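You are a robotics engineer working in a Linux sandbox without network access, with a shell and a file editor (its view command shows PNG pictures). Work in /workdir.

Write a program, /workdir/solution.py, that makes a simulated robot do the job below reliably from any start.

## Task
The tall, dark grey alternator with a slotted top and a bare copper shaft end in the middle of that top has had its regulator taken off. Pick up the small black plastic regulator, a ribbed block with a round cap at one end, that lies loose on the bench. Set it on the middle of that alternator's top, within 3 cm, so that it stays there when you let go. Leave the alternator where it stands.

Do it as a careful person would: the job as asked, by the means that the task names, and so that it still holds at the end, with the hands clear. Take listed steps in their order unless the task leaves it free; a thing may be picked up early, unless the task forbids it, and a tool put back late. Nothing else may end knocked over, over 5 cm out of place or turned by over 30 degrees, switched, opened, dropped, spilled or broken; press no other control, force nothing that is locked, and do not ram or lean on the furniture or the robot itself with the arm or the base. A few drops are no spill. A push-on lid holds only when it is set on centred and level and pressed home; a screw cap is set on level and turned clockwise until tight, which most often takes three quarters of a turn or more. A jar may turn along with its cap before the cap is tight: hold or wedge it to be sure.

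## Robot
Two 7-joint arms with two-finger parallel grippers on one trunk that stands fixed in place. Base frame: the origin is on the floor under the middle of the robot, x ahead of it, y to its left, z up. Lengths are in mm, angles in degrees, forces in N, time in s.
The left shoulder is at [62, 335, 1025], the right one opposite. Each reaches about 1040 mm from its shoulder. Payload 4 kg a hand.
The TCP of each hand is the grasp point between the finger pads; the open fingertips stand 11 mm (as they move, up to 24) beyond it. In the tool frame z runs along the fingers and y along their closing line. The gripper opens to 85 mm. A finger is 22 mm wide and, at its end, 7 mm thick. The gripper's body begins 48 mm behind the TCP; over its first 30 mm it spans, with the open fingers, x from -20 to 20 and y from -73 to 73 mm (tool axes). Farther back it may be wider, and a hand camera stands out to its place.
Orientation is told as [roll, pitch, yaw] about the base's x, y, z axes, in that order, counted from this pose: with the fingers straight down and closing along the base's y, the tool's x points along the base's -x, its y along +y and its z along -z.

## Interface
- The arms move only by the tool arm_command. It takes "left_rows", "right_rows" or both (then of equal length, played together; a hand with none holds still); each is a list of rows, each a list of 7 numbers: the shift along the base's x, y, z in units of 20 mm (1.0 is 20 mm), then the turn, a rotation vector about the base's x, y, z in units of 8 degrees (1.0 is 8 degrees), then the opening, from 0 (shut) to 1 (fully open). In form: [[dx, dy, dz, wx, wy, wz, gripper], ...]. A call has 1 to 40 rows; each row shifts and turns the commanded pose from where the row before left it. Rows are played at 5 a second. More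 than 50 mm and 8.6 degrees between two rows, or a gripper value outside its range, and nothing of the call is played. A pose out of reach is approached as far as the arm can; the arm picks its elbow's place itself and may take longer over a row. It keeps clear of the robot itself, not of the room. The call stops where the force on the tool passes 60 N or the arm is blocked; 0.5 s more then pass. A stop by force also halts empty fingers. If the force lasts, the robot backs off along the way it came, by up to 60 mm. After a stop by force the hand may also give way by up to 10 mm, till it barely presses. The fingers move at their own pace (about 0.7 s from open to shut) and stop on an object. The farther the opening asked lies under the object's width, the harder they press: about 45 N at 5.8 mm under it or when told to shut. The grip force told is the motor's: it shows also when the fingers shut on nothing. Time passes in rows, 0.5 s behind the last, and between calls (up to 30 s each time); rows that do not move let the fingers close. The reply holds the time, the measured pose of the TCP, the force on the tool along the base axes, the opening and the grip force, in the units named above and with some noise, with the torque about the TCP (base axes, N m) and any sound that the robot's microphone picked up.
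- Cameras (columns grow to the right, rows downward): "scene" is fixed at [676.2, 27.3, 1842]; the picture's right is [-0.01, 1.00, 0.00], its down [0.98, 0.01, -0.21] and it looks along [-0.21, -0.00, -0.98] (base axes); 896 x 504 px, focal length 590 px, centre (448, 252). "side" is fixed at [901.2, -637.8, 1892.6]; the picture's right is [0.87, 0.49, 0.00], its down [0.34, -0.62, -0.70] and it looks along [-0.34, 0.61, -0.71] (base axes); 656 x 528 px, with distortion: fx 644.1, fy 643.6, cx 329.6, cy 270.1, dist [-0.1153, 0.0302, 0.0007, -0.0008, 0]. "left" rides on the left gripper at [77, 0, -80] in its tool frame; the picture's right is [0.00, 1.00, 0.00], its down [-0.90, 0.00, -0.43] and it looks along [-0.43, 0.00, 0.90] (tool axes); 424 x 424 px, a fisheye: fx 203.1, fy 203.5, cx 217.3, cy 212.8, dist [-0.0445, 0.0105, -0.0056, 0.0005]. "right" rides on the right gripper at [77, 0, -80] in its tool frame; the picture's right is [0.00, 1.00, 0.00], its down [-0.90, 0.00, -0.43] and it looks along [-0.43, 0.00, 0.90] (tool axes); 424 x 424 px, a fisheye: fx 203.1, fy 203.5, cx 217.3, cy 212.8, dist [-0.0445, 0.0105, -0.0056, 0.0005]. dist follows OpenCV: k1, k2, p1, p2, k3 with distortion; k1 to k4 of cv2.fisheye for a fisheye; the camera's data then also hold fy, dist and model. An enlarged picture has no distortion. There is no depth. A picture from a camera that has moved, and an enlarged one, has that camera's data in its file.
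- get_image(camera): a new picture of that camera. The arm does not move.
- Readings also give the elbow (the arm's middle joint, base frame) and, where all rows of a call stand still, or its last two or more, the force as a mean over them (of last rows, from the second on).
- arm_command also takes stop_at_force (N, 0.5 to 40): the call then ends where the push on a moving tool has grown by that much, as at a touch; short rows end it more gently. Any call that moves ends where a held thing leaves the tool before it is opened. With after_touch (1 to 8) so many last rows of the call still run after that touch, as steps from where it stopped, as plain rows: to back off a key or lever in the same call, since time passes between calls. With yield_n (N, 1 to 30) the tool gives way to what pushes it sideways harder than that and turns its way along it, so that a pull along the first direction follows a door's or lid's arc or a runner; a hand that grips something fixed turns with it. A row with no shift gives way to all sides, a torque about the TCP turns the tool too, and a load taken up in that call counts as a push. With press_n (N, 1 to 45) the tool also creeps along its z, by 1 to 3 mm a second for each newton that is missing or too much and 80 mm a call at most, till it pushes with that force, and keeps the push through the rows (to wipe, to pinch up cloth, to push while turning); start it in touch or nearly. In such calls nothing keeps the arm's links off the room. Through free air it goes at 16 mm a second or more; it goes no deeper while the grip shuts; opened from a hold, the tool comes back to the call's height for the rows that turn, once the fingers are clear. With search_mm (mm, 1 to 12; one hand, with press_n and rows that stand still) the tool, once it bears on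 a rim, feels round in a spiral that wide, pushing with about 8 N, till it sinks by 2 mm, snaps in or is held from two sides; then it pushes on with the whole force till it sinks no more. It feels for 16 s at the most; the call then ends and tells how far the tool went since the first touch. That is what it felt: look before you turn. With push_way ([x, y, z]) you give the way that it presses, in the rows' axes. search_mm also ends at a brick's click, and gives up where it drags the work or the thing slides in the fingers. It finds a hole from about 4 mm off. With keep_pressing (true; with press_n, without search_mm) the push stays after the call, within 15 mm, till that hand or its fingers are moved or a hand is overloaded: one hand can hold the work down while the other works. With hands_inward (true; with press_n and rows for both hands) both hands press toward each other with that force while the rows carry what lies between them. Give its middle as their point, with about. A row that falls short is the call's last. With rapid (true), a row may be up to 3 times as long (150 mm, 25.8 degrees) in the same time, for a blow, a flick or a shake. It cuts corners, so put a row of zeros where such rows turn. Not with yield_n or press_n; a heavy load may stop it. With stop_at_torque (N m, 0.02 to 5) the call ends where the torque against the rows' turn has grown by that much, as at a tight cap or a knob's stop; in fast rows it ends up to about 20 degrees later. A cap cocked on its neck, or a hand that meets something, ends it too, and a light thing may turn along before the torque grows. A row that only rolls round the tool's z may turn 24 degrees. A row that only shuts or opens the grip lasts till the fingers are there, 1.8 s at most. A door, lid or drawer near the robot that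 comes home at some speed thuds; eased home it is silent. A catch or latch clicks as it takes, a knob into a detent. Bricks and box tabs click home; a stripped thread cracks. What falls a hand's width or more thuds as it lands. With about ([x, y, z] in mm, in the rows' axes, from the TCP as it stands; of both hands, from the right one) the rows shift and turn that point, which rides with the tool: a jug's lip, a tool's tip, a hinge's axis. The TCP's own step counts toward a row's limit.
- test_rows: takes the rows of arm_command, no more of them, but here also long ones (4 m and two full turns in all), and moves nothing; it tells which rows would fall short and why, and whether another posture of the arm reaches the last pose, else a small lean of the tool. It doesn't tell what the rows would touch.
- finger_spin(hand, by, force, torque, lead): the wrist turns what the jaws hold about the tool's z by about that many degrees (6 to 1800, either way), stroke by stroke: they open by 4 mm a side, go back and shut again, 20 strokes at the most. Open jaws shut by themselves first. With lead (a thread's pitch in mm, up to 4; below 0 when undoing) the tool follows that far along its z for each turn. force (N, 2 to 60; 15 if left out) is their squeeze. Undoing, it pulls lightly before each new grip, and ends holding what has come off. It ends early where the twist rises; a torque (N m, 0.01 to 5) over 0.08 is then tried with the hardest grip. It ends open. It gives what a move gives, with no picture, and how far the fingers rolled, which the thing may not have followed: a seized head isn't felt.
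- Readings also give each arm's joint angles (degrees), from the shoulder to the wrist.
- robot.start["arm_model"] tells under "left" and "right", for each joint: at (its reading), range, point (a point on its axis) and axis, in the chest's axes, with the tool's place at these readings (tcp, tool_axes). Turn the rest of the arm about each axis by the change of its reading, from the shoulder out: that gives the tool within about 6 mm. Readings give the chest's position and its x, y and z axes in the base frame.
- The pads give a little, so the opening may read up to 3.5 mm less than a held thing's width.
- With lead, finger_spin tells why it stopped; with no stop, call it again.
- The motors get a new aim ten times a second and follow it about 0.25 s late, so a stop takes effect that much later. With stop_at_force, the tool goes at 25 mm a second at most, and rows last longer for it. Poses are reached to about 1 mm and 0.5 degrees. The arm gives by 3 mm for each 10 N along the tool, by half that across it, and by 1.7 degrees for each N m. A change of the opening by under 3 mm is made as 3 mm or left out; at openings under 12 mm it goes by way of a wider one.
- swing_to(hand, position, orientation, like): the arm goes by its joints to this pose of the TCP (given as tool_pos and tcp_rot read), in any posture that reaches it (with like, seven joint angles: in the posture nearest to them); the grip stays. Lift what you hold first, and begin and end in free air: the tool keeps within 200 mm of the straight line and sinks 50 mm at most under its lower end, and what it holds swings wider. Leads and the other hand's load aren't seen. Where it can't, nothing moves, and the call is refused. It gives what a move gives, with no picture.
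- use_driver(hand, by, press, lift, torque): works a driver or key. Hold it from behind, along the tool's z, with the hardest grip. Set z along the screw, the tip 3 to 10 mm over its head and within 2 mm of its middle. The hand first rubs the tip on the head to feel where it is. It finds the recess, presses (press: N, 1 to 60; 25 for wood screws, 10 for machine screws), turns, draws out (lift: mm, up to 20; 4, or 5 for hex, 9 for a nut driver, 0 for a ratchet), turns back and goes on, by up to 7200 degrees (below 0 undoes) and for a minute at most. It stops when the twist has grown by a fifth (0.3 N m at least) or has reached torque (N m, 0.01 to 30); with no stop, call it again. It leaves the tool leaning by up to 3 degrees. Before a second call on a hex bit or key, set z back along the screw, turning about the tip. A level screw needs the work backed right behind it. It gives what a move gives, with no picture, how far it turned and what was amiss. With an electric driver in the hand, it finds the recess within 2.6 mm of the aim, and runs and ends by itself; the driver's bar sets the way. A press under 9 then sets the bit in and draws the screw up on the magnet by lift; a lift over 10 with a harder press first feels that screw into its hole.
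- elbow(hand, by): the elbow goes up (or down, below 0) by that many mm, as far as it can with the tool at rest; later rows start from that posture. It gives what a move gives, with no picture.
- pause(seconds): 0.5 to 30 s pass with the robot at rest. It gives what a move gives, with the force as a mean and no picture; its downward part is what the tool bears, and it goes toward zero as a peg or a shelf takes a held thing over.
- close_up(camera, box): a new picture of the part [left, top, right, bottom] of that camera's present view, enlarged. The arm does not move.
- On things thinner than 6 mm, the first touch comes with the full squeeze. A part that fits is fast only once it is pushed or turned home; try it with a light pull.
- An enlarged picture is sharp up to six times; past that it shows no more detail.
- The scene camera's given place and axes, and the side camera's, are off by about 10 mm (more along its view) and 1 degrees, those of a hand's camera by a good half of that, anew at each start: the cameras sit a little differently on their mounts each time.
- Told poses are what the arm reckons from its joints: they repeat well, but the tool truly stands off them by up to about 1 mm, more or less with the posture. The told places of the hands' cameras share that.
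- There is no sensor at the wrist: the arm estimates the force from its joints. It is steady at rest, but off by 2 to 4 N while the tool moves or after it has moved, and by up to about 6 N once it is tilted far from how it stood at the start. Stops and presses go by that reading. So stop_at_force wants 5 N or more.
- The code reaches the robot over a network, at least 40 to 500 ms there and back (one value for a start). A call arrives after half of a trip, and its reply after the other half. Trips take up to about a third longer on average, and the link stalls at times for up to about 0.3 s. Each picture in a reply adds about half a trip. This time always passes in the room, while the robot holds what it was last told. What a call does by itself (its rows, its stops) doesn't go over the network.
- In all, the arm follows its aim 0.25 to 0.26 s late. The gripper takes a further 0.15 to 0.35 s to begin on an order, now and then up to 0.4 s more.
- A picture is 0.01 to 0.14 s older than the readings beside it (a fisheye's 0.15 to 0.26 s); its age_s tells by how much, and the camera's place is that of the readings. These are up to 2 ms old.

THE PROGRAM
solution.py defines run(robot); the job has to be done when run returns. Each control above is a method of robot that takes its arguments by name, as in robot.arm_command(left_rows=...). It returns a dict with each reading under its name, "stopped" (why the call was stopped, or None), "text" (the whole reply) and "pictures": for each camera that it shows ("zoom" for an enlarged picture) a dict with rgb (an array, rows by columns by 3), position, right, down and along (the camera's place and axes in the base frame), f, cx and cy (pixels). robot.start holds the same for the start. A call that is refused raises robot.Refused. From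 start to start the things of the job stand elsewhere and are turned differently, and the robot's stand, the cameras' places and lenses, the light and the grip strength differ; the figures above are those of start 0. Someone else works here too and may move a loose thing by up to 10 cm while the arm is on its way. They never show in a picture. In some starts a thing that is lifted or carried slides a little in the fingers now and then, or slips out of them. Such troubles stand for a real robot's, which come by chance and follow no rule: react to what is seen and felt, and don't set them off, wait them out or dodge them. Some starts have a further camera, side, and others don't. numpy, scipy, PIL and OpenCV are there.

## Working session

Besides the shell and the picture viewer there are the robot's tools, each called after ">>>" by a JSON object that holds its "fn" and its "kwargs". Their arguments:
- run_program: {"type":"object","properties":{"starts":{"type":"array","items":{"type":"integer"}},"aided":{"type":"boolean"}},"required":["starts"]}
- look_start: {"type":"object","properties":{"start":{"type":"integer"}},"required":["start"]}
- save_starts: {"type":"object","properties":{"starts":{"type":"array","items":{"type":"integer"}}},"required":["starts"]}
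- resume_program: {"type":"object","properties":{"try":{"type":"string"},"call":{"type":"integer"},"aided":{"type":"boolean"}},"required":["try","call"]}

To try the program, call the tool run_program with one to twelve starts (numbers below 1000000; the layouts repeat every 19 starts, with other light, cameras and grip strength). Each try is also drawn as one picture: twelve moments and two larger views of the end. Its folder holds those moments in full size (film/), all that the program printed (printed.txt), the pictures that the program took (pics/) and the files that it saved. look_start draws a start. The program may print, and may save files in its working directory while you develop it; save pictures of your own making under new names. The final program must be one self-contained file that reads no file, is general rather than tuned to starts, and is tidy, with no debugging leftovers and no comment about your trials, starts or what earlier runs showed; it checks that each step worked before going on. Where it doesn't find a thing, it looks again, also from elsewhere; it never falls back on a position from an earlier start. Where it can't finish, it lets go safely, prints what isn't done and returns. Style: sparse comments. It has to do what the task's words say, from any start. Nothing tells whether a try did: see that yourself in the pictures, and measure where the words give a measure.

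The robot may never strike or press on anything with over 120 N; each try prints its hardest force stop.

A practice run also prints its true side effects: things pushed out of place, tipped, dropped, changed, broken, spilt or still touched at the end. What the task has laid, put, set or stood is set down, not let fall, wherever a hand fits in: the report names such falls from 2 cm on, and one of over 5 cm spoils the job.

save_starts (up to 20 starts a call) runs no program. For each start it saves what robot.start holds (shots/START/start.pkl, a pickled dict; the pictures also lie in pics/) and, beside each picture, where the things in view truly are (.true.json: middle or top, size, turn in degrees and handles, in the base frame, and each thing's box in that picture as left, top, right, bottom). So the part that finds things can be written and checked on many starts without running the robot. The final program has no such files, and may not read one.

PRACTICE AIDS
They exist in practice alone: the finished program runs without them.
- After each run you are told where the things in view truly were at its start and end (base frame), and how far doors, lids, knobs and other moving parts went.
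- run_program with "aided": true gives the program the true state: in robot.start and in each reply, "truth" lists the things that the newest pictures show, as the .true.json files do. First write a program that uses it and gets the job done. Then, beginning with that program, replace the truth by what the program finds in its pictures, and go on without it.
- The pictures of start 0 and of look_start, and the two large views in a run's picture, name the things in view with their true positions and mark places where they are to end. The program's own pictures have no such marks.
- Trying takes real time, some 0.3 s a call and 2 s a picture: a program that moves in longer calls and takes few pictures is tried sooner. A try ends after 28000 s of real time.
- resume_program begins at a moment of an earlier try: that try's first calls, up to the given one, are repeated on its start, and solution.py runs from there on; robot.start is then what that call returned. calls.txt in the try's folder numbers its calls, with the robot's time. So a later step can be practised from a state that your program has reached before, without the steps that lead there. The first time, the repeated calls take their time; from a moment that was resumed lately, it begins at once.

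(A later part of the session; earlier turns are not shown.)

```bash
cd /workdir; cat dev/src/5_*.py dev/src/6_*.py
```

```text
# Finding the parts

STANDING, LYING, LOOSE = map(np.diag, [[2, 2, 0.7, 0.01, 0.01, 1.5], [5, 5, 1.5, 0.5, 0.5, 8], [4, 4, 4, 6, 6, 6]])


def peaks(score, apart, count):
    places = np.argwhere((score == ndimage.maximum_filter(score, apart)) & (score > 0))
    return places[np.argsort(-score[tuple(places.T)])[:count]]


def best_views(room, views, point, count):
    return sorted((v for v in views if room.shows(v, point)), key=lambda v: norm(v.eye - point))[:count]


def dark_with_copper(T, views):
    """Whether the top at T is darker than the bench, and its shaft redder than that top."""
    top, shaft = apply(T, polar(45, np.arange(120, 241, 4), -24)), apply(T, polar(7.5, np.arange(0, 360, 15), -6))
    dark, red = [], []
    for view in views:
        grey, copper = np.median(view.at(view.rgb, top), axis=0) + 1, view.at(view.rgb, shaft) + 1.0
        dark.append(grey.mean() / np.percentile(view.grey[view.free > 0], 90))
        red.append(np.percentile(copper[:, 0] / copper[:, 2], 75) * grey[2] / grey[0])
    return np.median(dark) < 0.8 and np.median(red) > 1.1


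def find_alternator(room, views, last):
    """The tall round top that shows the rectifier's pattern about a copper shaft, or None."""
    near = best_views(room, views, last[:3, 3] + 20 * UP, 6) if last is not None else []
    if len(near) > 1:
        T, score = ALTERNATOR.search(last, near, STANDING)
        if score > 0.18:
            return T
    tops = room.tops()
    radius = room.CELL * norm(np.indices((51, 51)) - 25, axis=0)
    inner, outer = radius < 50, (radius > 80) & (radius < 100)
    plateau = (cv2.filter2D((np.abs(tops - HEIGHT + 17) < 24).astype("f4"), -1, inner / inner.sum())
               - cv2.filter2D((tops > HEIGHT - 40).astype("f4"), -1, outer / outer.sum()))
    spots = np.array([polar(*place, -8) for place in DIODES + BOLTS])
    offsets = np.stack(np.meshgrid(*[np.arange(-21, 22, 3)] * 2, [-4, 0, 4]), -1).reshape(-1, 1, 3)
    found = []
    for cell in peaks(blurred(plateau, 2) - 0.3, 25, 6):
        middle = np.r_[room.corner[:2] + (cell + 0.5) * room.CELL, room.bench + HEIGHT]
        near = best_views(room, views, middle, 6)
        if len(near) < 2:
            continue
        tries = (pose(middle + offsets[:, 0])[:, None] @ turn("z", np.arange(0, 360, 5.0))).reshape(-1, 4, 4)
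        points, shine = apply(tries, spots), 0
        for view in near:
            k = view.scale(middle)
            shine += np.tanh(view.at(blurred(view.log, 2.5 * k) - blurred(view.log, 6 * k), points) / 0.3).mean(1)
        T = ALTERNATOR.fit(tries[shine.argmax()], near, np.diag([4, 4, 4, 0.01, 0.01, 4]), (1, 1, 1))
        if dark_with_copper(T, near):
            found.append((ALTERNATOR.score(T, near), T))
    score, T = max(found, key=lambda f: f[0], default=(0, None))
    return T if score > 0.25 else None


REGULATOR_SKIN = skin(REGULATOR.parts, 2.5)
RESTS = [shifted(T, -apply(T, REGULATOR_SKIN)[:, 2].min() * UP) for T in (np.eye(4), turn("x", 12.5) @ turn("y", 180))]


def middle(part):
    return apply(part, 14 * UP[None])[..., 0, :]


def tilt(T):
    return np.degrees(np.arccos(np.clip(T[..., 2, 2], -1, 1)))


def fit_regulator(T, views, spread):
    """The regulator's pose near T, before a light or a dark ground, and a score that is sure from 1 on."""
    (on_light, light), (on_dark, dark) = (model.search(T, views, spread) for model in (REGULATOR, REGULATOR_ON_DARK))
    return (on_light, light / 0.4) if light / 0.4 > dark / 0.5 else (on_dark, dark / 0.5)


def fit_held(held, view):
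    """The regulator's pose in the fingers, where it may have swung about their pads or slid down them, or None."""
    pads, was = pose([0, 0, fingertip(view.width) - 8]), view.tool @ held
    point, axes = (inv(held) @ pads)[:3, 3], held[:3, :3]
    spread = np.diag([2.5, 1, 2.5, 3, 7, 3]) @ np.block([[axes, 0 * axes], [np.radians(np.cross(point, axes)), axes]])
    slides = pose(np.outer([0, 7, 14, 21], -unit(view.tool[2, :3] * [1, 0, 1])))
    swings = pads @ turn("y", np.array([-20, 20, -40, 40])) @ inv(pads)
    found = [fit_regulator(view.tool @ change @ held, [view], spread) for change in (*slides, *swings)]
    T, score = max(found, key=lambda f: f[1] - norm(turn_between(was, f[0])) / 60 - norm(middle(f[0]) - middle(was)) / 150)
    return inv(view.tool) @ T if score > 1 else None


def sits_alike(held, views):
    """Whether the held regulator shows the same pattern at the same place in both pictures."""
    points = rng.uniform([-22, -44, 0], [22, 44, 28], (30000, 3))
    points = apply(held, points[gap(REGULATOR.parts, points) < -2])
    points = points[np.all([v.at(v.free, apply(v.tool, points)) > 0.9 for v in views], axis=0)]
    scales = [v.scale((v.tool @ held)[:3, 3]) for v in views]
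    patterns = [v.at(blurred(v.log, 0.4 * k) - blurred(v.log, 2 * k), apply(v.tool, points)) for v, k in zip(views, scales)]
    return np.corrcoef(patterns)[0, 1] > 0.88


def footprint(T, cell, size=55):
    image = np.zeros((size, size), "u1")
    for part in REGULATOR.parts:
        if not part.shine:
            corners = apply(T, part.corners)[:, 1::-1] / cell + size // 2
            cv2.fillConvexPoly(image, cv2.convexHull(np.round(8 * corners).astype("i4")), 1, shift=3)
    return image


def regulator_guesses(room, views, count):
    """Places and yaws at which the bench, seen from above, has a dark patch of the regulator's shape."""
    cell = 2.5
    xs, ys = np.arange(400, 1050, cell), np.arange(-400, 650, cell)
    points = grid(xs, ys, room.bench + 12)
    seen = np.array([v.at(np.where(v.free > 0, v.log - np.percentile(v.log, 90), np.nan).astype("f4"), points, np.nan)
                     for v in views])
    known = np.isfinite(seen).sum(0)
    light = np.take_along_axis(np.sort(seen, axis=0), (0.75 * known).astype(int)[None], 0)[0]
    light = cv2.morphologyEx(np.clip(np.nan_to_num(light, nan=-0.3), -0.6, 0.1), cv2.MORPH_OPEN, np.ones((5, 5)))
    poses = turn("z", np.arange(0, 360, 10.0))
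    scores = []
    for T in poses:
        inner = footprint(T, cell)
        outer = cv2.dilate(inner, cv2.getStructuringElement(cv2.MORPH_ELLIPSE, (9, 9))) - inner
        inner, outer = inner / inner.sum() / 2, outer / outer.sum() / 2
        spread = cv2.filter2D(light ** 2, -1, outer + inner) - cv2.filter2D(light, -1, outer + inner) ** 2
        scores.append(cv2.filter2D(light, -1, outer - inner) / np.sqrt(np.abs(spread) + 0.1 ** 2))
    scores = np.array(scores)
    return [shifted(poses[scores[:, i, j].argmax()], [xs[i], ys[j], room.bench]) for i, j in peaks(scores.max(0), 15, count)]


def likely_places(room, views):
    """Poses at which the regulator may lie, the likeliest first."""
    found = []
    for guess in regulator_guesses(room, views, 4):
        near = best_views(room, views, middle(guess), 4)
        if near:
            fits = [REGULATOR.search(guess @ turn("z", yaw) @ rest, near, LYING) for rest in RESTS for yaw in (0, 180)]
            found.append(max(fits, key=lambda f: f[1]))
    return [T for T, score in sorted(found, key=lambda f: -f[1]) if score > 0.3]


def new_lumps(room, was_free, near):
    """Poses along the long axes of lumps in cells that were free; large ones near that point first."""
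    cells = room.faces & was_free
    points, found = room.points(cells), []
    for cell in peaks(ndimage.gaussian_filter(cells.astype("f4"), 4) - 0.01, 15, 12):
        centre = room.corner + (cell + 0.5) * room.CELL
        for _ in range(3):
            lump = points[norm(points - centre, axis=1) < 50]
            centre = lump.mean(0)
        way = np.linalg.eigh(np.cov(lump.T))[1][:, 2]
        across = unit(np.cross(way, UP))
        T = frame(centre - 5 * UP, across, way, np.cross(across, way)) @ pose(-14 * UP)
        found.append((min(len(lump), 200) - norm((centre - near)[:2]) / 2, T))
    return [T for size, T in sorted(found, key=lambda f: -f[0])[:3] if size > 0]


def identify(guess, views, bench):
    """The regulator's pose near the guess, from enlarged pictures, or None. It may lie flat or lean on something."""
    centre, yaw = middle(guess), np.degrees(np.arctan2(guess[1, 1], guess[0, 1]))
    flat = pose([*centre[:2], bench]) @ turn("z", [yaw - 90, yaw + 90])
    fits = [REGULATOR.search(T @ rest, views, LYING) for T in flat for rest in RESTS]
    T, score = max(fits, key=lambda f: REGULATOR.evidence(f[0], views))
    if score > 0.6:
        return T
    about = pose(14 * UP)
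    rolled = guess @ about @ turn("y", np.arange(0, 360, 30))[:, None] @ turn("z", [0, 180]) @ inv(about)
    fits = [(model, *model.search(T, views, 1.7 * LOOSE))
            for T in (T, *rolled.reshape(-1, 4, 4)) for model in (REGULATOR, REGULATOR_ON_DARK)]
    evidence, T = max(((model.evidence(T, views), T) for model, T, score in fits if score > 0.36),
                      key=lambda f: f[0], default=(0, None))
    return T if evidence > 45 * len(views) else None

# Planning

# What the fingers can hold, its width, and how far their closing line may be turned and slanted from x.
HOLDS = [(BODY, 42, (40, 4)), (CAP, 29, (50, 22)), (Prism(rect(-9.3, 9.3, -43, -36), 3, 14), 19, (6, 8))]
OUTLINE = Prism(rect(-30, 30, -43, 43), 0, 28)
MARKS = np.array([(x, y, z) for x, y, z in [(5, 0, 23), (5, 10, 23), (8, -8, 19), (8, -21, 19), (24, 9, 2), (7, -42, 15)]
                  for x in (x, -x)], float)
BALANCE = np.array([0.0, -2.0, 0.0])
SEAT = np.array([2.5, 0.0, 0.0])
TOP_SOLIDS = [pin(0, 0, 66, -HEIGHT, -26, sides=24), pin(0, 0, 54, -30, -7, sides=24), pin(*STUD, 4, -8, 9)]
SPARE, RELEASE, STAND_OFF, LIFT, HOVER, SAG = 22.0, 14.0, 55.0, 8.0, 36.0, 18.0
TIGHTEST = -9.0


@functools.cache
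def hand_points(width):
    return np.vstack([skin(HAND, 16), skin(fingers(width)[:2], 6), skin(fingers(width)[2:], 11)])


def backed(T, by):
    return T @ pose([0, 0, -by])


def legs(path, step, angle):
    """The poses along a path, no farther apart than that."""
    poses = []
    for A, B in zip(path, path[1:]):
        n = int(max(norm(B[:3, 3] - A[:3, 3]) / step, norm(turn_between(A, B)) / angle)) + 1
        poses.append(between(A, B, np.arange(1, n + 1) / n))
    return np.concatenate(poses)


def in_sight(held, width):
    """How well the camera sees the bright marks of the regulator, held in these ways."""
    eye = CAMERA[:3, 3]
    rays = apply(held, MARKS) - eye
    ways = unit(rays).reshape(-1, 3)
    free = np.min([prism.hit(eye, ways)[0] for prism in fingers(width) + HAND[:1]], axis=0) > norm(rays, axis=-1).ravel()
    free &= ways @ CAMERA[:3, 2] > 0.72
    facing = -(unit(rays[:, 0]) * held[:, :3, 2]).sum(1)
    return free.reshape(rays.shape[:2]).mean(1) * np.clip(facing / 0.6, 0.3, 1)


def holding(part, hold, choices):
    """Tool poses, widths and merits of grasps: turn, slant, pitch, shift, rise and spin in each row of choices."""
    prism, width, _ = HOLDS[hold]
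    angle, slant, pitch, shift, rise, spin = choices.T
    foot, height = np.split(prism.corners, 2)[0], np.ptp(prism.corners[:, 2])
    extent = polar(1, angle) @ foot.T
    sides = softmax(np.stack([-extent, extent], 1), axis=2) @ foot
    lines = (sides[:, :, None] + np.outer(np.arange(1, height), UP)).reshape(len(choices), -1, 3)
    tools = part @ pose(sides.mean(1) + height / 2 * UP) @ turn("z", angle - 90) @ turn("x", 180 + slant) @ turn("y", pitch)
    tips = np.array([(x, side * (w / 2 + y), fingertip(w)) for x in (-11, 11) for y in (0, 8)
                     for side in (-1, 1) for w in (width, width + SPARE)])
    corners = apply(tools, tips)
    lowest = np.take_along_axis(corners, corners[..., 2:].argmin(1)[:, None], 1)[:, 0] - tools[:, :3, 3]
    level = unit(np.cross(tools[:, :3, 1], UP))
    upward = np.cross(level, tools[:, :3, 1])
    floor = max(apply(part, prism.corners)[:, 2].min(), apply(part, REGULATOR_SKIN)[:, 2].min() + 3.5)
    lift = (floor + np.abs(rise) - corners[..., 2].min(1)) / upward[:, 2]
    tools = shifted(tools, level * (shift - (lowest * level).sum(1))[:, None] + upward * lift[:, None]) @ turn("z", spin)

    local, tip = inv(tools) @ part, fingertip(width)
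    x, _, z = np.moveaxis(apply(local, lines), -1, 0)
    cover = np.clip(np.minimum(11 - np.abs(x), tip - z) / 5, 0, 1).reshape(len(choices), 2, -1).sum(2).min(1)
    depth = np.where(np.abs(x) < 9, tip - z, 0).reshape(len(choices), 2, -1).max(2).min(1)
    good = (cover >= 4) & (tools[:, 2, 2] < -0.35)
    rest = thinned(REGULATOR_SKIN[gap([prism], REGULATOR_SKIN) > 0.5], 3)
    for points in (rest[::10], rest):
        x, y, z = np.moveaxis(apply(local[good], points), -1, 0)
        swept = (np.abs(x) < 12.5) & (z < tip + 2) & (np.abs(y) > width / 2 + 0.7)
        good[good] = ~(swept | ((z < -38) & (np.abs(x) < 25))).any(1)
    merit = np.minimum(cover, 12) / 2 + np.minimum(depth, 20) / 2 + 8 * (prism is BODY) - np.abs(angle) / 15 - np.abs(slant) / 2
    return tools, width, np.where(good, merit, -np.inf)


class Limb:
    """What the left arm can reach."""

    def __init__(self, shoulder):
        self.shoulder = shoulder

    def posture(self, T):
        """With the elbow up: wrist, elbow, the wrist's bend and the last joint's angle."""
        upper, lower = 421.0, 314.0
        wrist = apply(T, WRIST[None])[..., 0, :]
        span, way = norm(wrist - self.shoulder, axis=-1, keepdims=True), unit(wrist - self.shoulder)
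        out = (span ** 2 + upper ** 2 - lower ** 2) / (2 * span)
        elbow = self.shoulder + way * out + unit(UP - way * way[..., 2:]) * np.sqrt(np.maximum(upper ** 2 - out ** 2, 0))
        x, y, z = np.einsum("...i,...ij->j...", unit(wrist - elbow), T[..., :3, :3])
        return wrist, elbow, np.degrees(np.arccos(z)), -np.degrees(np.arctan2(y, x))

    def reach(self, T):
        """How far the arm is from its limits; below 0 it is past them."""
        wrist, _, bend, roll = self.posture(T)
        return np.min([724 - norm(wrist - self.shoulder, axis=-1), 113 - bend, bend - 15, 165 - np.abs(roll)], axis=0)


class Planner(Limb):
    def __init__(self, room, shoulder):
        super().__init__(shoulder)
        self.room = room

    def slack(self, T, body):
        """The room that is left about the body's points and the forearm, beyond what they need."""
        points, need = apply(T, body), np.clip(0.1 * norm(body, axis=1), 4, 12)
        wrist, elbow, _, _ = self.posture(T)
        forearm = wrist[..., None, :] + np.linspace(0.1, 1, 10)[:, None] * (elbow - wrist)[..., None, :]
        bench = 4 * (points[..., 2] - self.room.bench - need + 2)
        return np.minimum(np.minimum(self.room.gap(points) - need, bench).min(-1), self.room.gap(forearm).min(-1) - 60)

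    def route(self, start, goal, body, part=None, load=None):
        """A short path with room about it, found by nudging two stops on the way. Returns it and its least room."""
        twist = self.posture(goal)[3] - self.posture(start)[3]
        angle = abs(twist) + norm(turn_between(start, goal @ turn("z", -twist)))

        def judged(stops):
            stops = np.vstack([np.zeros(4), np.clip(stops, [-300, -300, -300, 0], [300, 300, 300, 100]), [0, 0, 0, 100]])
            stops[:, :3] += np.outer(stops[:, 3] / 100, goal[:3, 3] - start[:3, 3])
            steps = np.vstack([np.linspace(a, b, int(max(norm(b[:3] - a[:3]) / 12, abs(b[3] - a[3]) * angle / 400)) + 2)[1:]
                               for a, b in zip(stops, stops[1:])])
            path = twisted(start, goal, twist, steps[:, 3] / 100)
            path[:, :3, 3] = start[:3, 3] + steps[:, :3]
            left = np.minimum(self.slack(path, body), 3 * self.reach(path))
            if part is not None:
                left = np.minimum(left, gap([OUTLINE], apply(inv(part) @ path, body)).min(-1))
            if load is not None:
                sag = np.clip(path[:, 2, 3] - start[2, 3], 0, SAG)
                left = np.minimum(left, self.slack(shifted(path, -np.outer(sag, UP)), load))
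            length = norm(np.diff(stops[:, :3], axis=0), axis=1).sum()
            narrow = np.maximum(12 - left, 0) ** 2 / 8 + np.maximum(30 - left, 0) / 30
            return length / 10 + len(path) / 2 + narrow.sum() + 20 * max(-left.min(), 0), path, left.min()

        firsts = [np.array([[*(-a * start[:3, 2] + b * UP), 0], [*(-a * goal[:3, 2] + b * UP), 100]])
                  for a, b in ((0, 0), (60, 0), (130, 0), (220, 0), (0, 80), (130, 80))]
        (cost, path, left), stops = min(((judged(s), s) for s in firsts), key=lambda j: j[0][0])
        for size in np.repeat(np.geomspace(60, 8, 20), 8):
            trial = stops + rng.normal(0, size, (2, 4)) * (rng.random((2, 4)) < 0.5)
            result = judged(trial)
            if result[0] < cost:
                (cost, path, left), stops = result, trial
        return path, left

    def risen(self, tool, body):
        """The tool, lifted straight up as far as it keeps its room."""
        poses = shifted(tool, np.outer(np.arange(LIFT, 130, 6), UP))
        left = np.minimum(self.slack(poses, body), self.reach(poses))
        return poses[max(np.cumprod(left >= min(left[0], 8)).sum() - 1, 0)]

    def placing(self, alternator, held, width, tool, inertia=25, sight=0.35):
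        """The tool pose that sets the held regulator level on the shaft, little turned from this one, and its merit."""
        now = inv(alternator) @ tool @ held
        yaws = np.degrees(np.arctan2(now[1, 0], now[0, 0])) + np.arange(0, 360, 4.0)
        seated = pose(SEAT) @ turn("z", yaws) @ pose(-BALANCE)
        tools = alternator @ seated @ inv(held)
        stud = polar(*STUD, np.arange(0, 10, 3.0))
        part = gap(REGULATOR.parts, apply(inv(seated), stud)).min(-1) - 4
        jaws = gap(fingers(width) + fingers(width + RELEASE), apply(inv(tools) @ alternator, stud)).min(-1) - 4
        reach = np.min([self.reach(T) for T in (tools, shifted(tools, HOVER * UP), backed(tools, STAND_OFF))], axis=0)
        slack = self.slack(shifted(tools, 10 * UP), hand_points(round(width)))
        merit = (np.minimum(np.minimum(part, jaws), 8) + 4 * np.abs(np.sin(np.radians(yaws))) + np.minimum(reach, 10) / 3
                 - np.maximum(np.abs(self.posture(tools)[3] - self.posture(tool)[3]), norm(turn_between(tool, tools), axis=1)) / inertia)
        merit[(reach < 0) | (np.minimum(part, jaws) < 2) | (slack < 0) | (in_sight(held[None], width) < sight)] = -np.inf
        return tools[merit.argmax()], merit.max()

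    def open_place(self, start):
        """A place on the bench near the start, with room about it and over it."""
        places = start * [1, 1, 0] + grid(*[np.arange(-300, 301, 8.0)] * 2, self.room.bench).reshape(-1, 3)
        low, high = (self.room.gap(places + h * UP) for h in (10, 160))
        merit = np.minimum(np.minimum(low - 50, self.room.inset(places) - 70), 10) + np.minimum(high, 100) / 4
        merit -= norm(places - start, axis=1) / 25 + np.maximum(norm(places - self.shoulder, axis=1) - 720, 0) / 3
        return places[merit.argmax()]

    def free_at(self, tools, width, lift):
        """The least room about the hand at these poses, over them and behind them; none if out of reach."""
        poses = (tools, shifted(tools, lift * UP), backed(tools, STAND_OFF / 2), backed(tools, STAND_OFF))
        body, slack = hand_points(round(width)), np.where(np.min([self.reach(T) for T in poses], axis=0) > 0, 0, -np.inf)
        for points in (body[::12], body):
            good = np.flatnonzero(slack > TIGHTEST)
            for some in np.array_split(good, len(good) * len(points) // 200000 + 1):
                slack[some] = np.min([self.slack(T[some], points) for T in poses], axis=0)
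        return slack

    def righting(self, place, held, width, tool, count):
        """The tool pose that sets the held regulator on the bench there, as upright as can be, and its merit."""
        tools = leaning(*rng.uniform([90, 0, -180], [270, 88, 180], (count, 3)).T)
        tools = tools[np.argsort(tilt(tools @ held))[:count // 5]]
        points = apply(tools @ held, REGULATOR_SKIN[::6])
        tools[:, :3, 3] = place - np.c_[points.mean(1)[:, :2], points[..., 2].min(1)]
        slack = self.free_at(tools, width + RELEASE, HOVER)
        twist = np.abs(self.posture(tools)[3] - self.posture(tool)[3])
        merit = np.where(slack > -2, np.minimum(slack, 6) - np.maximum(tilt(tools @ held), 10) / 2 - twist / 60, -np.inf)
        return tools[merit.argmax()], merit.max()

    def picks(self, part, alternator, roll):
        """Grasps and their widths, the best first."""
        leans, home = np.arange(60), np.degrees(np.arctan2(*(self.shoulder - alternator[:3, 3])[1::-1]))
        wrists = apply(shifted(leaning(home, leans, 0), alternator[:3, 3] + 45 * UP), WRIST[None])[:, 0]
        least_lean = (norm(wrists - self.shoulder, axis=1) > 690).sum()

        def judged(hold, choices):
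            tools, width, merit = holding(part, hold, choices)
            good = np.isfinite(merit) & (self.reach(tools) > 0)
            tools, merit, choices = tools[good], merit[good], choices[good]
            slack, held = self.free_at(tools, width + SPARE, LIFT / 2), inv(tools) @ part
            # Once the regulator is level, the hand must lean enough to reach the top, and not lie too flat.
            lean, sight = 180 - tilt(held), in_sight(held, width)
            too_flat = np.maximum(lean - np.where(held[:, 0, 2] > 0, 80, 60), 0)
            unfit = np.maximum(least_lean - lean, 0) + 50 * np.maximum(0.5 - sight, 0) + too_flat
            merit += (np.minimum(slack, 10) + 2 * np.minimum(slack, 2) + 10 * sight - np.minimum(unfit, 15) - too_flat / 2
                      + np.minimum(self.reach(tools), 10) / 4 - 10 * tools[:, 2, 2] - np.abs(self.posture(tools)[3] - roll) / 60)
            return merit, choices, tools, slack

        found, place = [], self.open_place(middle(part))
        for (hold, (_, width, limits)), spin in itertools.product(enumerate(HOLDS), (0, 180)):
            limits = np.array([*limits, 180, 12, 8])
            batches = (np.c_[rng.uniform(-1, 1, (5000, 5)) * limits, np.full(5000, spin)] for _ in range(6))
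            merit, choices, tools, slack = (np.concatenate(column) for column in zip(*(judged(hold, b) for b in batches)))
            for size in np.geomspace(0.2, 0.02, 9) if len(merit) else ():
                best = choices[np.argsort(-merit)[:30]]
                more = rng.choice(best, 600)
                more[:, :5] = np.clip(more[:, :5] + size * rng.normal(size=(len(more), 5)) * [40, 30, 60, 20, 20], -limits, limits)
                merit, choices, tools, slack = judged(hold, np.vstack([best, more]))
            for i in [i for i in np.argsort(-merit) if slack[i] > TIGHTEST][:40:20]:
                held = inv(tools[i]) @ part
                onward = self.placing(alternator, held, width, tools[i])[1]
                if not np.isfinite(onward):
                    onward = self.righting(place, held, width, tools[i], 2000)[1]
                found.append((merit[i] + onward, tools[i], width, slack[i]))
        return [pick[1:] for pick in sorted(found, key=lambda pick: -pick[0]) if np.isfinite(pick[0])]
```

```bash
cd /workdir; cat dev/src/7_*.py; cat dev/debug.py
```

```text
# The arm

def tool_pose(reply, hand):
    T = pose(reply[hand + "_tool_pos"])
    T[:3, :3] = Rotation.from_euler("xyz", reply[hand + "_tcp_rot"], degrees=True).as_matrix()
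    return T @ turn("y", 180)


def rows(poses, opening):
    shifts, turns = np.diff(poses[:, :3, 3], axis=0), turn_between(poses[:-1], poses[1:])
    return np.c_[shifts / 20, turns / 8, np.full(len(shifts), opening / OPEN)].tolist()


def near(A, B, distance, angle):
    return norm(A[:3, 3] - B[:3, 3]) < distance and norm(turn_between(A, B)) < angle


class Arm(Limb):
    """The left arm and its camera."""

    def __init__(self, robot):
        super().__init__(np.add(robot.start["arm_model"]["left"]["point"][1], robot.start["chest position"]))
        self.robot, self.opening, self.offset = robot, OPEN, np.eye(4)
        self.lens = View(robot.start["pictures"]["left"], OPEN)
        self.read(robot.start)

    def read(self, reply):
        self.tool, self.width = tool_pose(reply, "left"), reply["left_grip_width"]
        self.elbow, self.roll, self.stopped = reply["left_elbow"], reply["left_joint angles"][-1], reply.get("stopped")

    def play(self, path, step, **guard):
        """Follows the path with the elbow up. Returns whether it got to the end."""
        poses = legs([self.tool, *path], step, 6)
        for i in range(0, len(poses), 15):
            stretch = np.array([self.tool, *legs([self.tool, *poses[i:i + 15]], step + 5, 8)])
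            self.read(self.robot.arm_command(left_rows=rows(stretch, self.opening), **guard))
            if self.stopped or not near(self.tool, stretch[-1], 25, 15):
                return False
            sag = self.posture(self.tool)[1][2] - self.elbow[2]
            if sag > 20:
                self.read(self.robot.elbow(hand="left", by=float(sag)))
        return True

    def glide(self, goal):
        """Goes straight through free air, turning the way that keeps the last joint in its range."""
        twist = self.posture(goal)[3] - self.roll
        self.play(twisted(self.tool, goal, twist, np.linspace(0, 1, int(abs(twist) / 90) + 2)[1:]), 40)
        if self.stopped:
            raise Trouble("the hand was stopped while looking round")

    def move(self, path, force=15):
        for way, tolerance in ((path, 1.5), (path[-1:], 3)):
            if not self.play(way, 20, stop_at_force=force):
                raise Trouble("the hand was stopped on its way")
            if near(self.tool, path[-1], tolerance, tolerance / 2):
                return
        raise Trouble("the hand fell short")

    def lower(self, T):
        """Sinks slowly to a little under T, or till it meets something."""
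        self.play([shifted(T, -11 * UP)], 2, stop_at_force=5)

    def reaches(self, path):
        poses = np.array([self.tool, *path[::-1][::len(path) // 40 + 1][::-1]])
        return "short" not in self.robot.test_rows(left_rows=rows(poses, self.opening))["text"]

    def wait(self, count=2):
        self.read(self.robot.arm_command(left_rows=[[0.0] * 6 + [self.opening / OPEN]] * count))

    def jaws(self, opening):
        self.opening = min(opening, OPEN)
        self.wait(6)

    def look(self, held):
        self.wait()
        return View(self.robot.get_image(camera="left")["pictures"]["left"], self.width, held, self.offset)

    def look_at(self, points):
        """An enlarged picture that shows these points, as far as they lie near the camera's axis."""
        self.wait()
        off = self.lens.pixels(apply(inv(self.tool @ CAMERA), points)) - self.lens.centre
        uv = self.lens.centre + unit(off) * np.minimum(norm(off, axis=1, keepdims=True), 155)
        half = max(np.ptp(uv, axis=0).max() / 2 + 6, 36)
        low = np.clip((uv.min(0) + uv.max(0)) / 2, half, len(self.lens.grey) - half) - half
        reply = self.robot.close_up(camera="left", box=[int(x) for x in (*low, *(low + 2 * half))])
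        return View(reply["pictures"]["zoom"], self.width, None, self.offset)


# The job

# The camera's place and the tool's azimuth, lean and spin.
SURVEY = np.array([shifted(leaning(azimuth, lean, spin) @ pose(-CAMERA[:3, 3]), place) for *place, azimuth, lean, spin in [
    (520, -20, 1260, 170, 28, 0), (500, 60, 1240, 185, 33, 0), (520, 160, 1270, 180, 20, 0),
    (530, 260, 1240, 172, 33, -20), (600, 60, 1290, 180, 25, -60), (600, -30, 1290, 160, 25, -100),
    (620, 160, 1320, 180, 12, -140), (650, -40, 1320, 150, 32, -180), (690, 60, 1320, 160, 30, -180),
    (710, 160, 1320, 180, 30, -180), (710, 260, 1320, 200, 28, -200), (610, 260, 1300, 180, 20, -260)]])
SURVEY_SHIFTS = [(0, 0, 0), (0, 20, 0), (0, 60, 10), (-20, -40, 10), (-10, 80, 20), (-50, 0, 20), (0, -20, 0), (0, 0, 0)]
PARKED = [330, -330, 1200]


class Job:
    """Part is the regulator's pose where it lies, held its pose in the tool's frame; either may be None.

    Close holds the enlarged pictures from which that pose is known.
    """

    def __init__(self, robot):
        self.arm = Arm(robot)
        self.planner = self.alternator = self.part = self.held = self.was_free = self.last_known = None
        self.close = []

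    def load(self):
        return None if self.held is None else apply(self.held, REGULATOR_SKIN[::6])

    def body(self):
        hand = hand_points(round(self.arm.width))
        return hand if self.held is None else np.vstack([hand, self.load()])

    def travel(self, goal):
        start, body = self.arm.tool, self.body()
        path, left = self.planner.route(start, goal, body, self.part, self.load())
        if left < min(TIGHTEST, self.planner.slack(start, body) - 3):
            raise Trouble("there is no free way for the hand")
        self.arm.move(path)

    def withdraw(self):
        """Goes up to the nearest of the survey's poses."""
        arm = self.arm
        far = np.abs(arm.posture(SURVEY)[3] - arm.posture(arm.tool)[3]) + norm(SURVEY[:, :3, 3] - arm.tool[:3, 3], axis=1)
        self.travel(SURVEY[np.where(arm.reach(SURVEY) > 0, far, np.inf).argmin()])

    def survey(self, shift):
        arm, views = self.arm, []
        if self.planner:
            self.travel(SURVEY[0])
        if self.held is None:
            arm.opening = OPEN
        for stop in shifted(SURVEY, shift):
            arm.glide(stop)
            views.append(arm.look(self.held))
        arm.offset, points = calibrate(views)
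        room = Room(views, points[:, 2])
        self.planner, self.part = Planner(room, arm.shoulder), None
        alternator = find_alternator(room, views, self.alternator)
        if alternator is None:
            raise Trouble("the alternator was not found")
        self.alternator = alternator
        if self.held is None:
            self.locate(room, views)
        room.replace(alternator, [pin(0, 0, 72, -26, 25, sides=24)], 0, TOP_SOLIDS)

    def locate(self, room, views):
        """Looks closely at the likely places, each from two of the survey's poses, till the regulator is known."""
        guesses = likely_places(room, views)
        if self.was_free is not None:
            guesses[1:1] = new_lumps(room, self.was_free, self.last_known)
        for guess in guesses:
            point, self.close = middle(guess), []
            fit = [v for v in best_views(room, views, point, 12)
                   if unit(point - v.eye) @ v.pose[:3, 2] > 0.78 and self.arm.reach(v.tool) > 0]
            for view in fit[:1] + [v for v in fit if unit(point - v.eye) @ unit(point - fit[0].eye) < 0.97][:1]:
                self.travel(view.tool)
                self.close.append(self.arm.look_at(point + polar(55, np.arange(0, 360, 45))))
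            self.part = identify(guess, self.close, room.bench) if self.close else None
            if self.part is not None:
                room.replace(self.part, REGULATOR.parts, 10)
                self.was_free, self.last_known = room.distance > 5, middle(self.part)
                return
        raise Trouble("the regulator was not found")

    def follow(self, spread, least=0.45):
        """Looks for the regulator where it was last. Returns how it has moved."""
        last, view = self.part, self.arm.look_at(apply(self.part, OUTLINE.corners))
        part, score = fit_regulator(last, [view], spread)
        aside = np.cross(middle(part) - middle(last), unit(middle(last) - view.eye))
        still = norm(aside) < 3.5 and near(part, last, 8, 4)
        if score < (least if still else 1):
            self.part = None
            raise Trouble("the regulator is no longer where it was")
        self.close = [*self.close[-2:], view] if still else [view]
        self.part = max((fit_regulator(T, self.close, spread / 2) for T in (part, last)), key=lambda f: f[1])[0]
        return self.part @ inv(last)

    def approach(self):
        """Brings the open hand before the regulator. Returns the grasp and the width to be held."""
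        arm, planner = self.arm, self.planner
        for grasp, width, _ in planner.picks(self.part, self.alternator, arm.posture(arm.tool)[3]):
            path, left = planner.route(arm.tool, backed(grasp, STAND_OFF), hand_points(width + SPARE), self.part)
            if left > TIGHTEST and arm.reaches([*path, grasp, shifted(grasp, LIFT * UP)]):
                arm.jaws(width + SPARE)
                arm.move(path)
                return grasp, width
        raise Trouble("there is no room to grasp the regulator")

    def pick(self):
        arm = self.arm
        for _ in range(4):
            planned, width = self.approach()
            grasp = self.follow(LYING) @ planned
            if near(grasp, planned, 6, 6):
                break
        else:
            raise Trouble("the regulator does not lie still")
        try:
            arm.move([backed(grasp, STAND_OFF - 10), grasp], 10)
            if not near(self.follow(LYING / 2) @ grasp, grasp, 5, 6):
                raise Trouble("the regulator has moved")
            arm.jaws(0)
            if abs(arm.width - width) > 4:
                raise Trouble("the fingers missed the regulator")
        except Trouble:
            arm.jaws(width + SPARE)
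            arm.play([backed(arm.tool, STAND_OFF)], 20, stop_at_force=15)
            raise
        self.held, self.part, self.close = inv(arm.tool) @ self.part, None, []
        arm.play([self.planner.risen(arm.tool, self.body())], 20, stop_at_force=12)
        if arm.width < width - 8:
            raise Trouble("the regulator slipped from the fingers")

    def measure(self, afresh=True):
        """Looks how the regulator sits in the fingers. Returns whether it was seen there."""
        view = self.arm.look_at(apply(self.arm.tool @ self.held, OUTLINE.corners))
        if self.arm.width < 8:
            raise Trouble("the regulator slipped from the fingers")
        alike = bool(self.close) and sits_alike(self.held, [*self.close, view])
        held = fit_held(self.held, view) if afresh or not alike else None
        if held is not None:
            self.held, self.close = held, [view]
        return alike or held is not None

    def sight_alternator(self):
        view = self.arm.look_at(apply(self.alternator, polar(55, np.arange(0, 360, 30), -15)))
        view.hide(view.tool @ self.held, REGULATOR.parts)
        if ALTERNATOR.edges(self.alternator, view)[2].sum() > 80:
            alternator, score = ALTERNATOR.search(self.alternator, [view], STANDING)
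            if score < 0.2:
                raise Trouble("the alternator is no longer where it was")
            self.alternator = alternator

    def seat(self, inertia, sight):
        """The tool pose at which the regulator sits on the shaft, or None."""
        tool, merit = self.planner.placing(self.alternator, self.held, self.arm.width, self.arm.tool, inertia, sight)
        return tool if np.isfinite(merit) else None

    def balanced(self):
        part = inv(self.alternator) @ self.arm.tool @ self.held
        off = apply(part, BALANCE[None])[0] - SEAT
        return norm(off[:2]) < 3 and -8 < off[2] < 5 and tilt(part) < 10

    def release(self):
        arm = self.arm
        self.part, self.held, self.close, self.last_known = arm.tool @ self.held, None, [], arm.tool[:3, 3]
        arm.jaws(arm.width + RELEASE)
        arm.move([backed(arm.tool, STAND_OFF)])

    def place(self):
        """Lowers the regulator till it touches the shaft, and lets go once it is seen in balance there."""
        arm, seat = self.arm, self.seat(25, 0.34)
        for _ in range(6):
            if seat is None:
                break
            hover = shifted(seat, HOVER * UP)
            if near(arm.tool, hover, 22, 18):
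                arm.move([hover])
                arm.lower(seat)
                if self.measure(afresh=False) and self.balanced():
                    return self.release()
                arm.move([hover])
            else:
                self.travel(hover)
            if not self.measure():
                break
            self.sight_alternator()
            seat = self.seat(3, 0.2)
        self.put_down()
        raise Trouble("the regulator had to be set down for a new grasp")

    def put_down(self):
        arm = self.arm
        place = self.planner.open_place(arm.tool[:3, 3])
        tool, merit = self.planner.righting(place, self.held, arm.width, arm.tool, 12000)
        if not np.isfinite(merit):
            raise Trouble("there is no room to set the regulator down")
        self.travel(shifted(tool, HOVER * UP))
        arm.lower(tool)
        self.release()

    def off_middle(self):
        part = inv(self.alternator) @ self.part
        return norm(middle(part)[:2]) if abs(middle(part)[2] - 10) < 15 and tilt(part) < 40 else np.inf

    def check(self):
        self.follow(LOOSE)
        self.withdraw()
        self.follow(LOOSE, 0.9)
        if self.off_middle() > 22:
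            raise Trouble("the regulator lies off the middle")

    def feel(self):
        """Notes whether the regulator has left the fingers."""
        if self.held is not None:
            self.arm.wait(5)
            if self.arm.width < 8:
                self.held, self.last_known = None, self.arm.tool[:3, 3]


def run(robot):
    right = tool_pose(robot.start, "right")
    robot.arm_command(right_rows=rows(shifted(right, np.linspace(0, PARKED - right[:3, 3], 12)), OPEN))
    job = Job(robot)
    for shift in SURVEY_SHIFTS:
        try:
            job.survey(shift)
            if job.held is None and job.off_middle() > 22:
                job.pick()
            if job.held is not None:
                job.place()
            job.check()
            print(f"Done: the regulator rests on the alternator, {job.off_middle():.0f} mm from the middle.")
            return
        except Exception as trouble:
            print(f"Not yet: {trouble}.")
            job.feel()
    if job.held is not None:
        try:
            job.put_down()
        except Exception as trouble:
            print(f"The regulator is still in the fingers: {trouble}.")
    print("Not done: the regulator is not known to rest on the middle of the alternator.")


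# ---- development hooks ----
import pickle, sys, time, traceback
np.set_printoptions(precision=1, suppress=True, linewidth=200)
LOG = {}
def say(*a):
    print(*a, file=LOG['f'], flush=True)
def brief(T):
    return f"{T[:3,3]} rpy {Rotation.from_matrix(T[:3,:3]).as_euler('xyz', degrees=True)}"
def leanof(T):
    z = -T[:3, 2]
    return f"{T[:3,3]} lean {np.degrees(np.arccos(z[2])):.0f} az {np.degrees(np.arctan2(z[1],z[0]))%360:.0f} {'flip' if T[2,0]>0 else 'low'}"
class Spy:
    def __init__(s, robot):
        s.robot, s.start, s.Refused, s.data = robot, robot.start, robot.Refused, []
        s.truth = {t['name']: t for t in robot.start.get('truth', [])}
    def __getattr__(s, name):
        def call(**k):
            r = getattr(s.robot, name)(**k)
            s.data.append(pickle.dumps((name, k, r)))
            open('calls.bin', 'ab').write(s.data[-1]); s.data[-1] = None
            tr = {t['name']: t for t in r.get('truth', [])}
            s.truth.update(tr)
            reg = tr.get('spare regulator')
            reg = f" | reg {reg['centre']} yaw {reg['yaw']} tilt {reg['tilt']}" if reg else ''
            n = len(s.data)
            if name == 'arm_command' and 'left_rows' in k:
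                rows_ = np.array(k['left_rows'])
                if np.abs(rows_[:, :6]).max() > 0 or len(rows_) > 2:
                    say(f"#{n} {r['clock']}s {len(rows_)}rows g{k.get('stop_at_force')} {leanof(tool_pose(r,'left'))} q567 {[round(q) for q in r['left_joint angles'][4:]]} F{r['left_ft_force']} w{r['left_grip_width']}{reg}", (r['stopped'] or '')[:150], 'REACH' if 'reach' in r['text'] else '', [l for l in r['text'].split('\n') if 'sound' in l or 'hear' in l] or '')
            elif name == 'test_rows':
                say(f"#{n} test", r['text'][:200])
            elif name == 'elbow':
                say(f"#{n} elbow {k['by']:.0f} -> {r['left_elbow']}")
            elif name == 'close_up':
                say(f"#{n} zoom{reg}")
            return r
        return call
def traced(owner, name, show):
    space = globals() if owner is None else None
    f = space[name] if space else getattr(owner, name)
    def g(*a, **k):
        t = time.process_time()
        out = f(*a, **k)
        text = show(out, *a)
        if text is not None:
            say(f"   {name} ({time.process_time()-t:.1f}s) {text}")
        return out
    space.__setitem__(name, g) if space else setattr(owner, name, g)
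def _search(o, m, T, views, spread):
    if views[0].bend is not None or m is not ALTERNATOR: return None
    LOG['looks'].append((len(LOG['spy'].data), False, T, o, views[0].width, inv(views[0].told) @ views[0].pose))
    return f"alt score {o[1]:.2f} {brief(o[0])}"
traced(Model, 'search', _search)
def _err(T):
    t = LOG['spy'].truth.get('spare regulator', dict(centre=0, tilt=0, yaw=0))
    return f"err {middle(T) - t['centre']} tilt {tilt(T):.0f}/{t['tilt']} yaw {np.degrees(np.arctan2(T[1,0],T[0,0])):.0f}/{t['yaw']}"
def _fit(o, T, views, spread):
    if views[0].bend is not None or np.abs(spread[3:, :3]).max() > 0: return None
    n = len(LOG['spy'].data); v = views[-1]
    LOG['looks'].append((n, True, T, o, v.width, inv(v.told) @ v.pose))
    return f"#{n} {len(views)}v score {o[1]:.2f} {_err(o[0])}"
traced(None, 'fit_regulator', _fit)
def _held(o, held, v):
    n = len(LOG['spy'].data)
    LOG['looks'].append((n, True, v.tool @ held, (v.tool @ (held if o is None else o), 0), v.width, inv(v.told) @ v.pose))
    if o is None: return f"#{n} none"
    T = v.tool @ o
    return f"#{n} scores {REGULATOR.score(T,[v]):.2f} {REGULATOR_ON_DARK.score(T,[v]):.2f} sight {in_sight(o[None], v.width)[0]:.2f} {_err(T)}"
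traced(None, 'fit_held', _held)
traced(None, 'sits_alike', lambda o, *a: str(o))
traced(None, 'calibrate', lambda o, v: brief(o[0]))
traced(None, 'find_alternator', lambda o, r, v, l: f"bench {r.bench:.1f} " + ('none' if o is None else brief(o)) + f" true {LOG['spy'].truth.get('dirty alternator', {}).get('centre')}")
traced(None, 'likely_places', lambda o, *a: ' '.join(f'{middle(T)}/{tilt(T):.0f}' for T in o))
traced(None, 'new_lumps', lambda o, *a: ' '.join(f'{middle(T)}/{tilt(T):.0f}' for T in o))
traced(None, 'identify', lambda o, g, v, b: f'#{len(LOG["spy"].data)} {len(v)} views ' + (f'score {REGULATOR.score(o, v):.2f} {REGULATOR_ON_DARK.score(o, v):.2f} ' if o is not None else '') + ('none' if o is None else f"{middle(o)} tilt {tilt(o):.0f}") + f" true {[LOG['spy'].truth.get('spare regulator', {}).get(k) for k in ('centre', 'yaw', 'tilt')]}")
traced(Planner, 'picks', lambda o, P, *a: f"{len(o)}" + ''.join(f"\n      w{p[1]} {leanof(p[0])} roll {P.posture(p[0])[3]:.0f} slack {p[2]:.1f}" for p in o[:3]))
traced(Planner, 'righting', lambda o, P, pl, held, w, t, n: None if n < 5000 else f"{leanof(o[0])} merit {o[1]:.0f} tilt {tilt(o[0] @ held):.0f}")
traced(Planner, 'route', lambda o, *a: f"{len(o[0])} poses left {o[1]:.1f}")
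traced(Job, 'seat', lambda o, *a: 'none' if o is None else leanof(o))
traced(Job, 'balanced', lambda o, *a: str(o))
_run = run
SURVEY_SHIFTS = SURVEY_SHIFTS[:6]
def run(robot):
    global print
    print = lambda *a, _p=print, **k: (_p(*a, **k), k or say('>>', *a, '' if isinstance(sys.exception(), (Trouble, type(None))) else traceback.format_exc()))[0]
    LOG.update(f=open('log.txt', 'w'), spy=Spy(robot), looks=[])
    try:
        _run(LOG['spy'])
    finally:
        f = open('calls.bin', 'rb'); calls = [pickle.load(f) for _ in LOG['spy'].data]; __import__('os').remove('calls.bin')
        pickle.dump(dict(start=robot.start, calls=calls, looks=LOG['looks']), open('data.pkl', 'wb'))
```

```bash
cd /workdir; ls; ls -d */029* 029* 2>/dev/null; cat dev/lg.py; cat dev/data.py; cat dev/plantest.py; cat dev/build.py; cat /tmp/ed.py
```

```text
dev
pics
runs
shots
solution.py
start0
runs/029_start62
runs/029_start66
runs/029_start69
runs/029_start70
runs/029_start71
runs/029_start72
import sys,re
# prints a run's log without the survey moves
for d in sys.argv[1:]:
    print('==',d)
    for l in open(f'/workdir/runs/{d}/log.txt'):
        if 'gNone' in l and 'w85' in l or 'calibrate' in l or ' test every' in l or ' zoom' in l and '-z' not in d and 0: continue
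        l=re.sub(r' +',' ',l.rstrip()); l=re.sub(r'F\[[^]]*\] ','',l); l=l.replace('the force on the tool changed by as much as was asked','TOUCH'); l=re.sub(r'; the commanded.*','',l)
        l=re.sub(r'\(\d+\.\ds\) ','',l).replace('.0,',',').replace('.0]',']').replace('(left hand)','').replace('[ ','[')
        print(l[:200])
import pickle,sys,time,os
sys.path.insert(0,'/workdir/dev')
import subprocess; subprocess.run([sys.executable,'/workdir/dev/build.py'])
from sol import *
np.set_printoptions(precision=2,suppress=True,linewidth=170)
def load(key):
    if key.startswith('o'):
        o=pickle.load(open(f'/workdir/runs/008_start{key[1:]}/survey.pkl','rb'))
        d=dict(survey=[dict(pic=v['raw'],truth=v['truth']) for v in o['views']],reg=[],alt=[],start=o['start'])
    else: d=pickle.load(open(f'/workdir/runs/010_start{key}/data.pkl','rb'))
    d['truth']={t['name']:t for v in d['survey'] for t in v['truth']}
    return d
def calibrated(key):
    d=load(key); views=[View(v['pic'],85) for v in d['survey']]
    f=f'/workdir/dev/cal_{key}.pkl'
    if not os.path.exists(f):
        t=time.time(); m,pts=calibrate(views); print('cal',time.time()-t)
        pickle.dump((m,pts,[inv(v.told)@v.pose for v in views]),open(f,'wb'))
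    m,pts,offs=pickle.load(open(f,'rb'))
    for v,o in zip(views,offs): v.mount(o)
    d.update(views=views,mount=m,points=pts)
    return d
KEYS=['0','1','7','o0','o8','o14','o18']
def roomof(key,fresh=False):
    d=calibrated(key); f=f'/workdir/dev/room_{key}.pkl'
    if fresh or not os.path.exists(f):
        t=time.time(); r=Room(d['views'],d['points'][:,2]); print(key,'room',round(time.time()-t),r.bench)
        pickle.dump(r,open(f,'wb'))
    d['room']=pickle.load(open(f,'rb')); return d
def truepose(t,kind):
    c=np.array(t['centre'],float)
    if kind=='reg': return pose(c-[0,0,14],[0,0,t['yaw']])
    return pose([c[0],c[1],1023],[0,0,t['yaw']+90])
def draw(model,T,v,size=600,half=None):
    k=size/v.grey.shape[1]; o=np.zeros(2)
    im=(255*(v.rgb[...,::-1]/255)**0.6).astype('u1')
    if half:
        h=half*v.scale(T[:3,3]); o=v.project(T[:3,3])-h; k=size/(2*h)
    im=cv2.warpAffine(im,np.array([[k,0,-o[0]*k],[0,k,-o[1]*k]]),(size,size),flags=cv2.INTER_CUBIC)
    p,a,s=model.edges(T,v)
    for (u,w),ss in zip((v.project(apply(T,p))-o)*k,s): cv2.circle(im,(int(u*8),int(w*8)),8,(0,255,0) if ss else (255,128,0),-1,shift=3)
    return im
def col(z,top=280):
    c=cv2.applyColorMap(np.clip(z/top*255,0,255).astype('u1'),cv2.COLORMAP_TURBO); c[z<=0]=0; return c
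def roompic(r,alt,S=3):
    x0,y0=((alt[:2]+[-140,-160]-r.corner[:2])/4).astype(int); W,H=170,100
    o=r.corner+np.array([x0,y0,0])*4
    def show(m,marks):
        im=cv2.resize(col(m),None,fx=S,fy=S,interpolation=0)
        for a,b,rr in marks: cv2.circle(im,(int(b/4*S),int(a/4*S)),int(rr/4*S),(255,255,255),1)
        return im
    sub=r.solid[x0:x0+H,y0:y0+W]; zz=5+4*np.arange(1,81)
    a=alt-o; mk=[(a[0],a[1],68),(a[0]+112,a[1]+221,12)]
    out=[show((sub*zz).max(2),mk),show((sub*zz)[:,:,:25].max(2),mk)]
    for y in (150,221):
        j=int((a[1]+y)/4); m=np.pad((sub[:,j-1:j+2].any(1)*zz).T[::-1],((20,0),(0,0))); xr=a[0]+112+(221-y)*.268
        out.append(show(m,[(400-(1070-o[2]),xr,12 if y>200 else 32)]))
    return np.hstack(out)
def surveys(run):
    """every survey of a debug run, calibrated, with its room"""
    f=f'/workdir/dev/sv_{run}.pkl'
    d=pickle.load(open(f'/workdir/runs/{run}/data.pkl','rb'))
    raw=[(n,r) for n,(name,k,r) in enumerate(d['calls']) if name=='get_image']
    cache=pickle.load(open(f,'rb')) if os.path.exists(f) else {}
    def get(i):
        part=raw[12*i:12*i+12]
        views=[View(r['pictures']['left'],d['calls'][n-1][2]['left_grip_width']) for n,r in part]
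        if i not in cache:
            m,pts=calibrate(views); r=Room(views,pts[:,2]); r.distance=None; r.solid=np.packbits(r.solid)
            cache[i]=([inv(v.told)@v.pose for v in views],r); pickle.dump(cache,open(f,'wb'))
        offs,r0=cache[i]
        import copy; r=copy.copy(r0); r.solid=np.unpackbits(r0.solid).astype(bool).reshape(190,290,80); r.update()
        for v,o in zip(views,offs): v.mount(o)
        return dict(views=views,room=r,truth={t['name']:t for n,x in part for t in x.get('truth',[])})
    return get,len(raw)//12
import sys; sys.path.insert(0,'/workdir/dev')
from data import *
def prep(k):
    d=roomof(k); r=d['room']; A=truepose(d['truth']['dirty alternator'],'alt'); T=truepose(d['truth']['spare regulator'],'reg')
    A[2,3]=r.bench+143; T[2,3]=r.bench
    r.replace(A,[pin(0,0,72,-26,25,sides=24)],0,TOP_SOLIDS); r.replace(T,REGULATOR.parts,10)
    return d,r,A,T,Planner(r,np.array([62,335,1025.]))
def desc(P,tool,T):
    z=-tool[:3,2]; h=inv(T)@tool
    return f"lean {np.degrees(np.arccos(z[2])):.0f} az {np.degrees(np.arctan2(z[1],z[0]))%360:.0f} {'flip' if tool[2,0]>0 else 'low'} roll {P.posture(tool)[3]:.0f} reach {P.reach(tool):.0f}"
if __name__=='__main__':
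  for k in KEYS:
    d,r,A,T,P=prep(k); t=time.time(); pk=P.picks(T,A,-90); print(k,T[:2,3],len(pk),round(time.time()-t,1),len(hand_points(42.)))
    for tool,w in pk[:2]:
        held=inv(tool)@T; pl,m=P.placing(A,held,w,P.posture(tool)[3]); t=time.time()
        body=np.vstack([hand_points(w),apply(held,REGULATOR_SKIN[::6])])
        path,left=P.route(shifted(tool,LIFT*UP),shifted(pl,HOVER*UP),body)
        print('   ',w,desc(P,tool,T),'slack',P.slack(tool,hand_points(w+SPARE)).round(1),'| place',desc(P,pl,T),round(m,1),'| route',round(left,1),[(p[:3,3]-tool[:3,3]).round().astype(int).tolist() for p in path[1:]],round(time.time()-t,1))
import glob,sys
out=sys.argv[1] if len(sys.argv)>1 else '/workdir/dev/sol.py'
open(out,'w').write(''.join(open(f).read() for f in sorted(glob.glob('/workdir/dev/src/*.py'))).rstrip()+'\n')
def edit(p,*pairs):
    p='/workdir/dev/'+p; s=open(p).read()
    for a,b in pairs:
        assert s.count(a)==1,(p,a,s.count(a))
        s=s.replace(a,b)
    open(p,'w').write(s)
```

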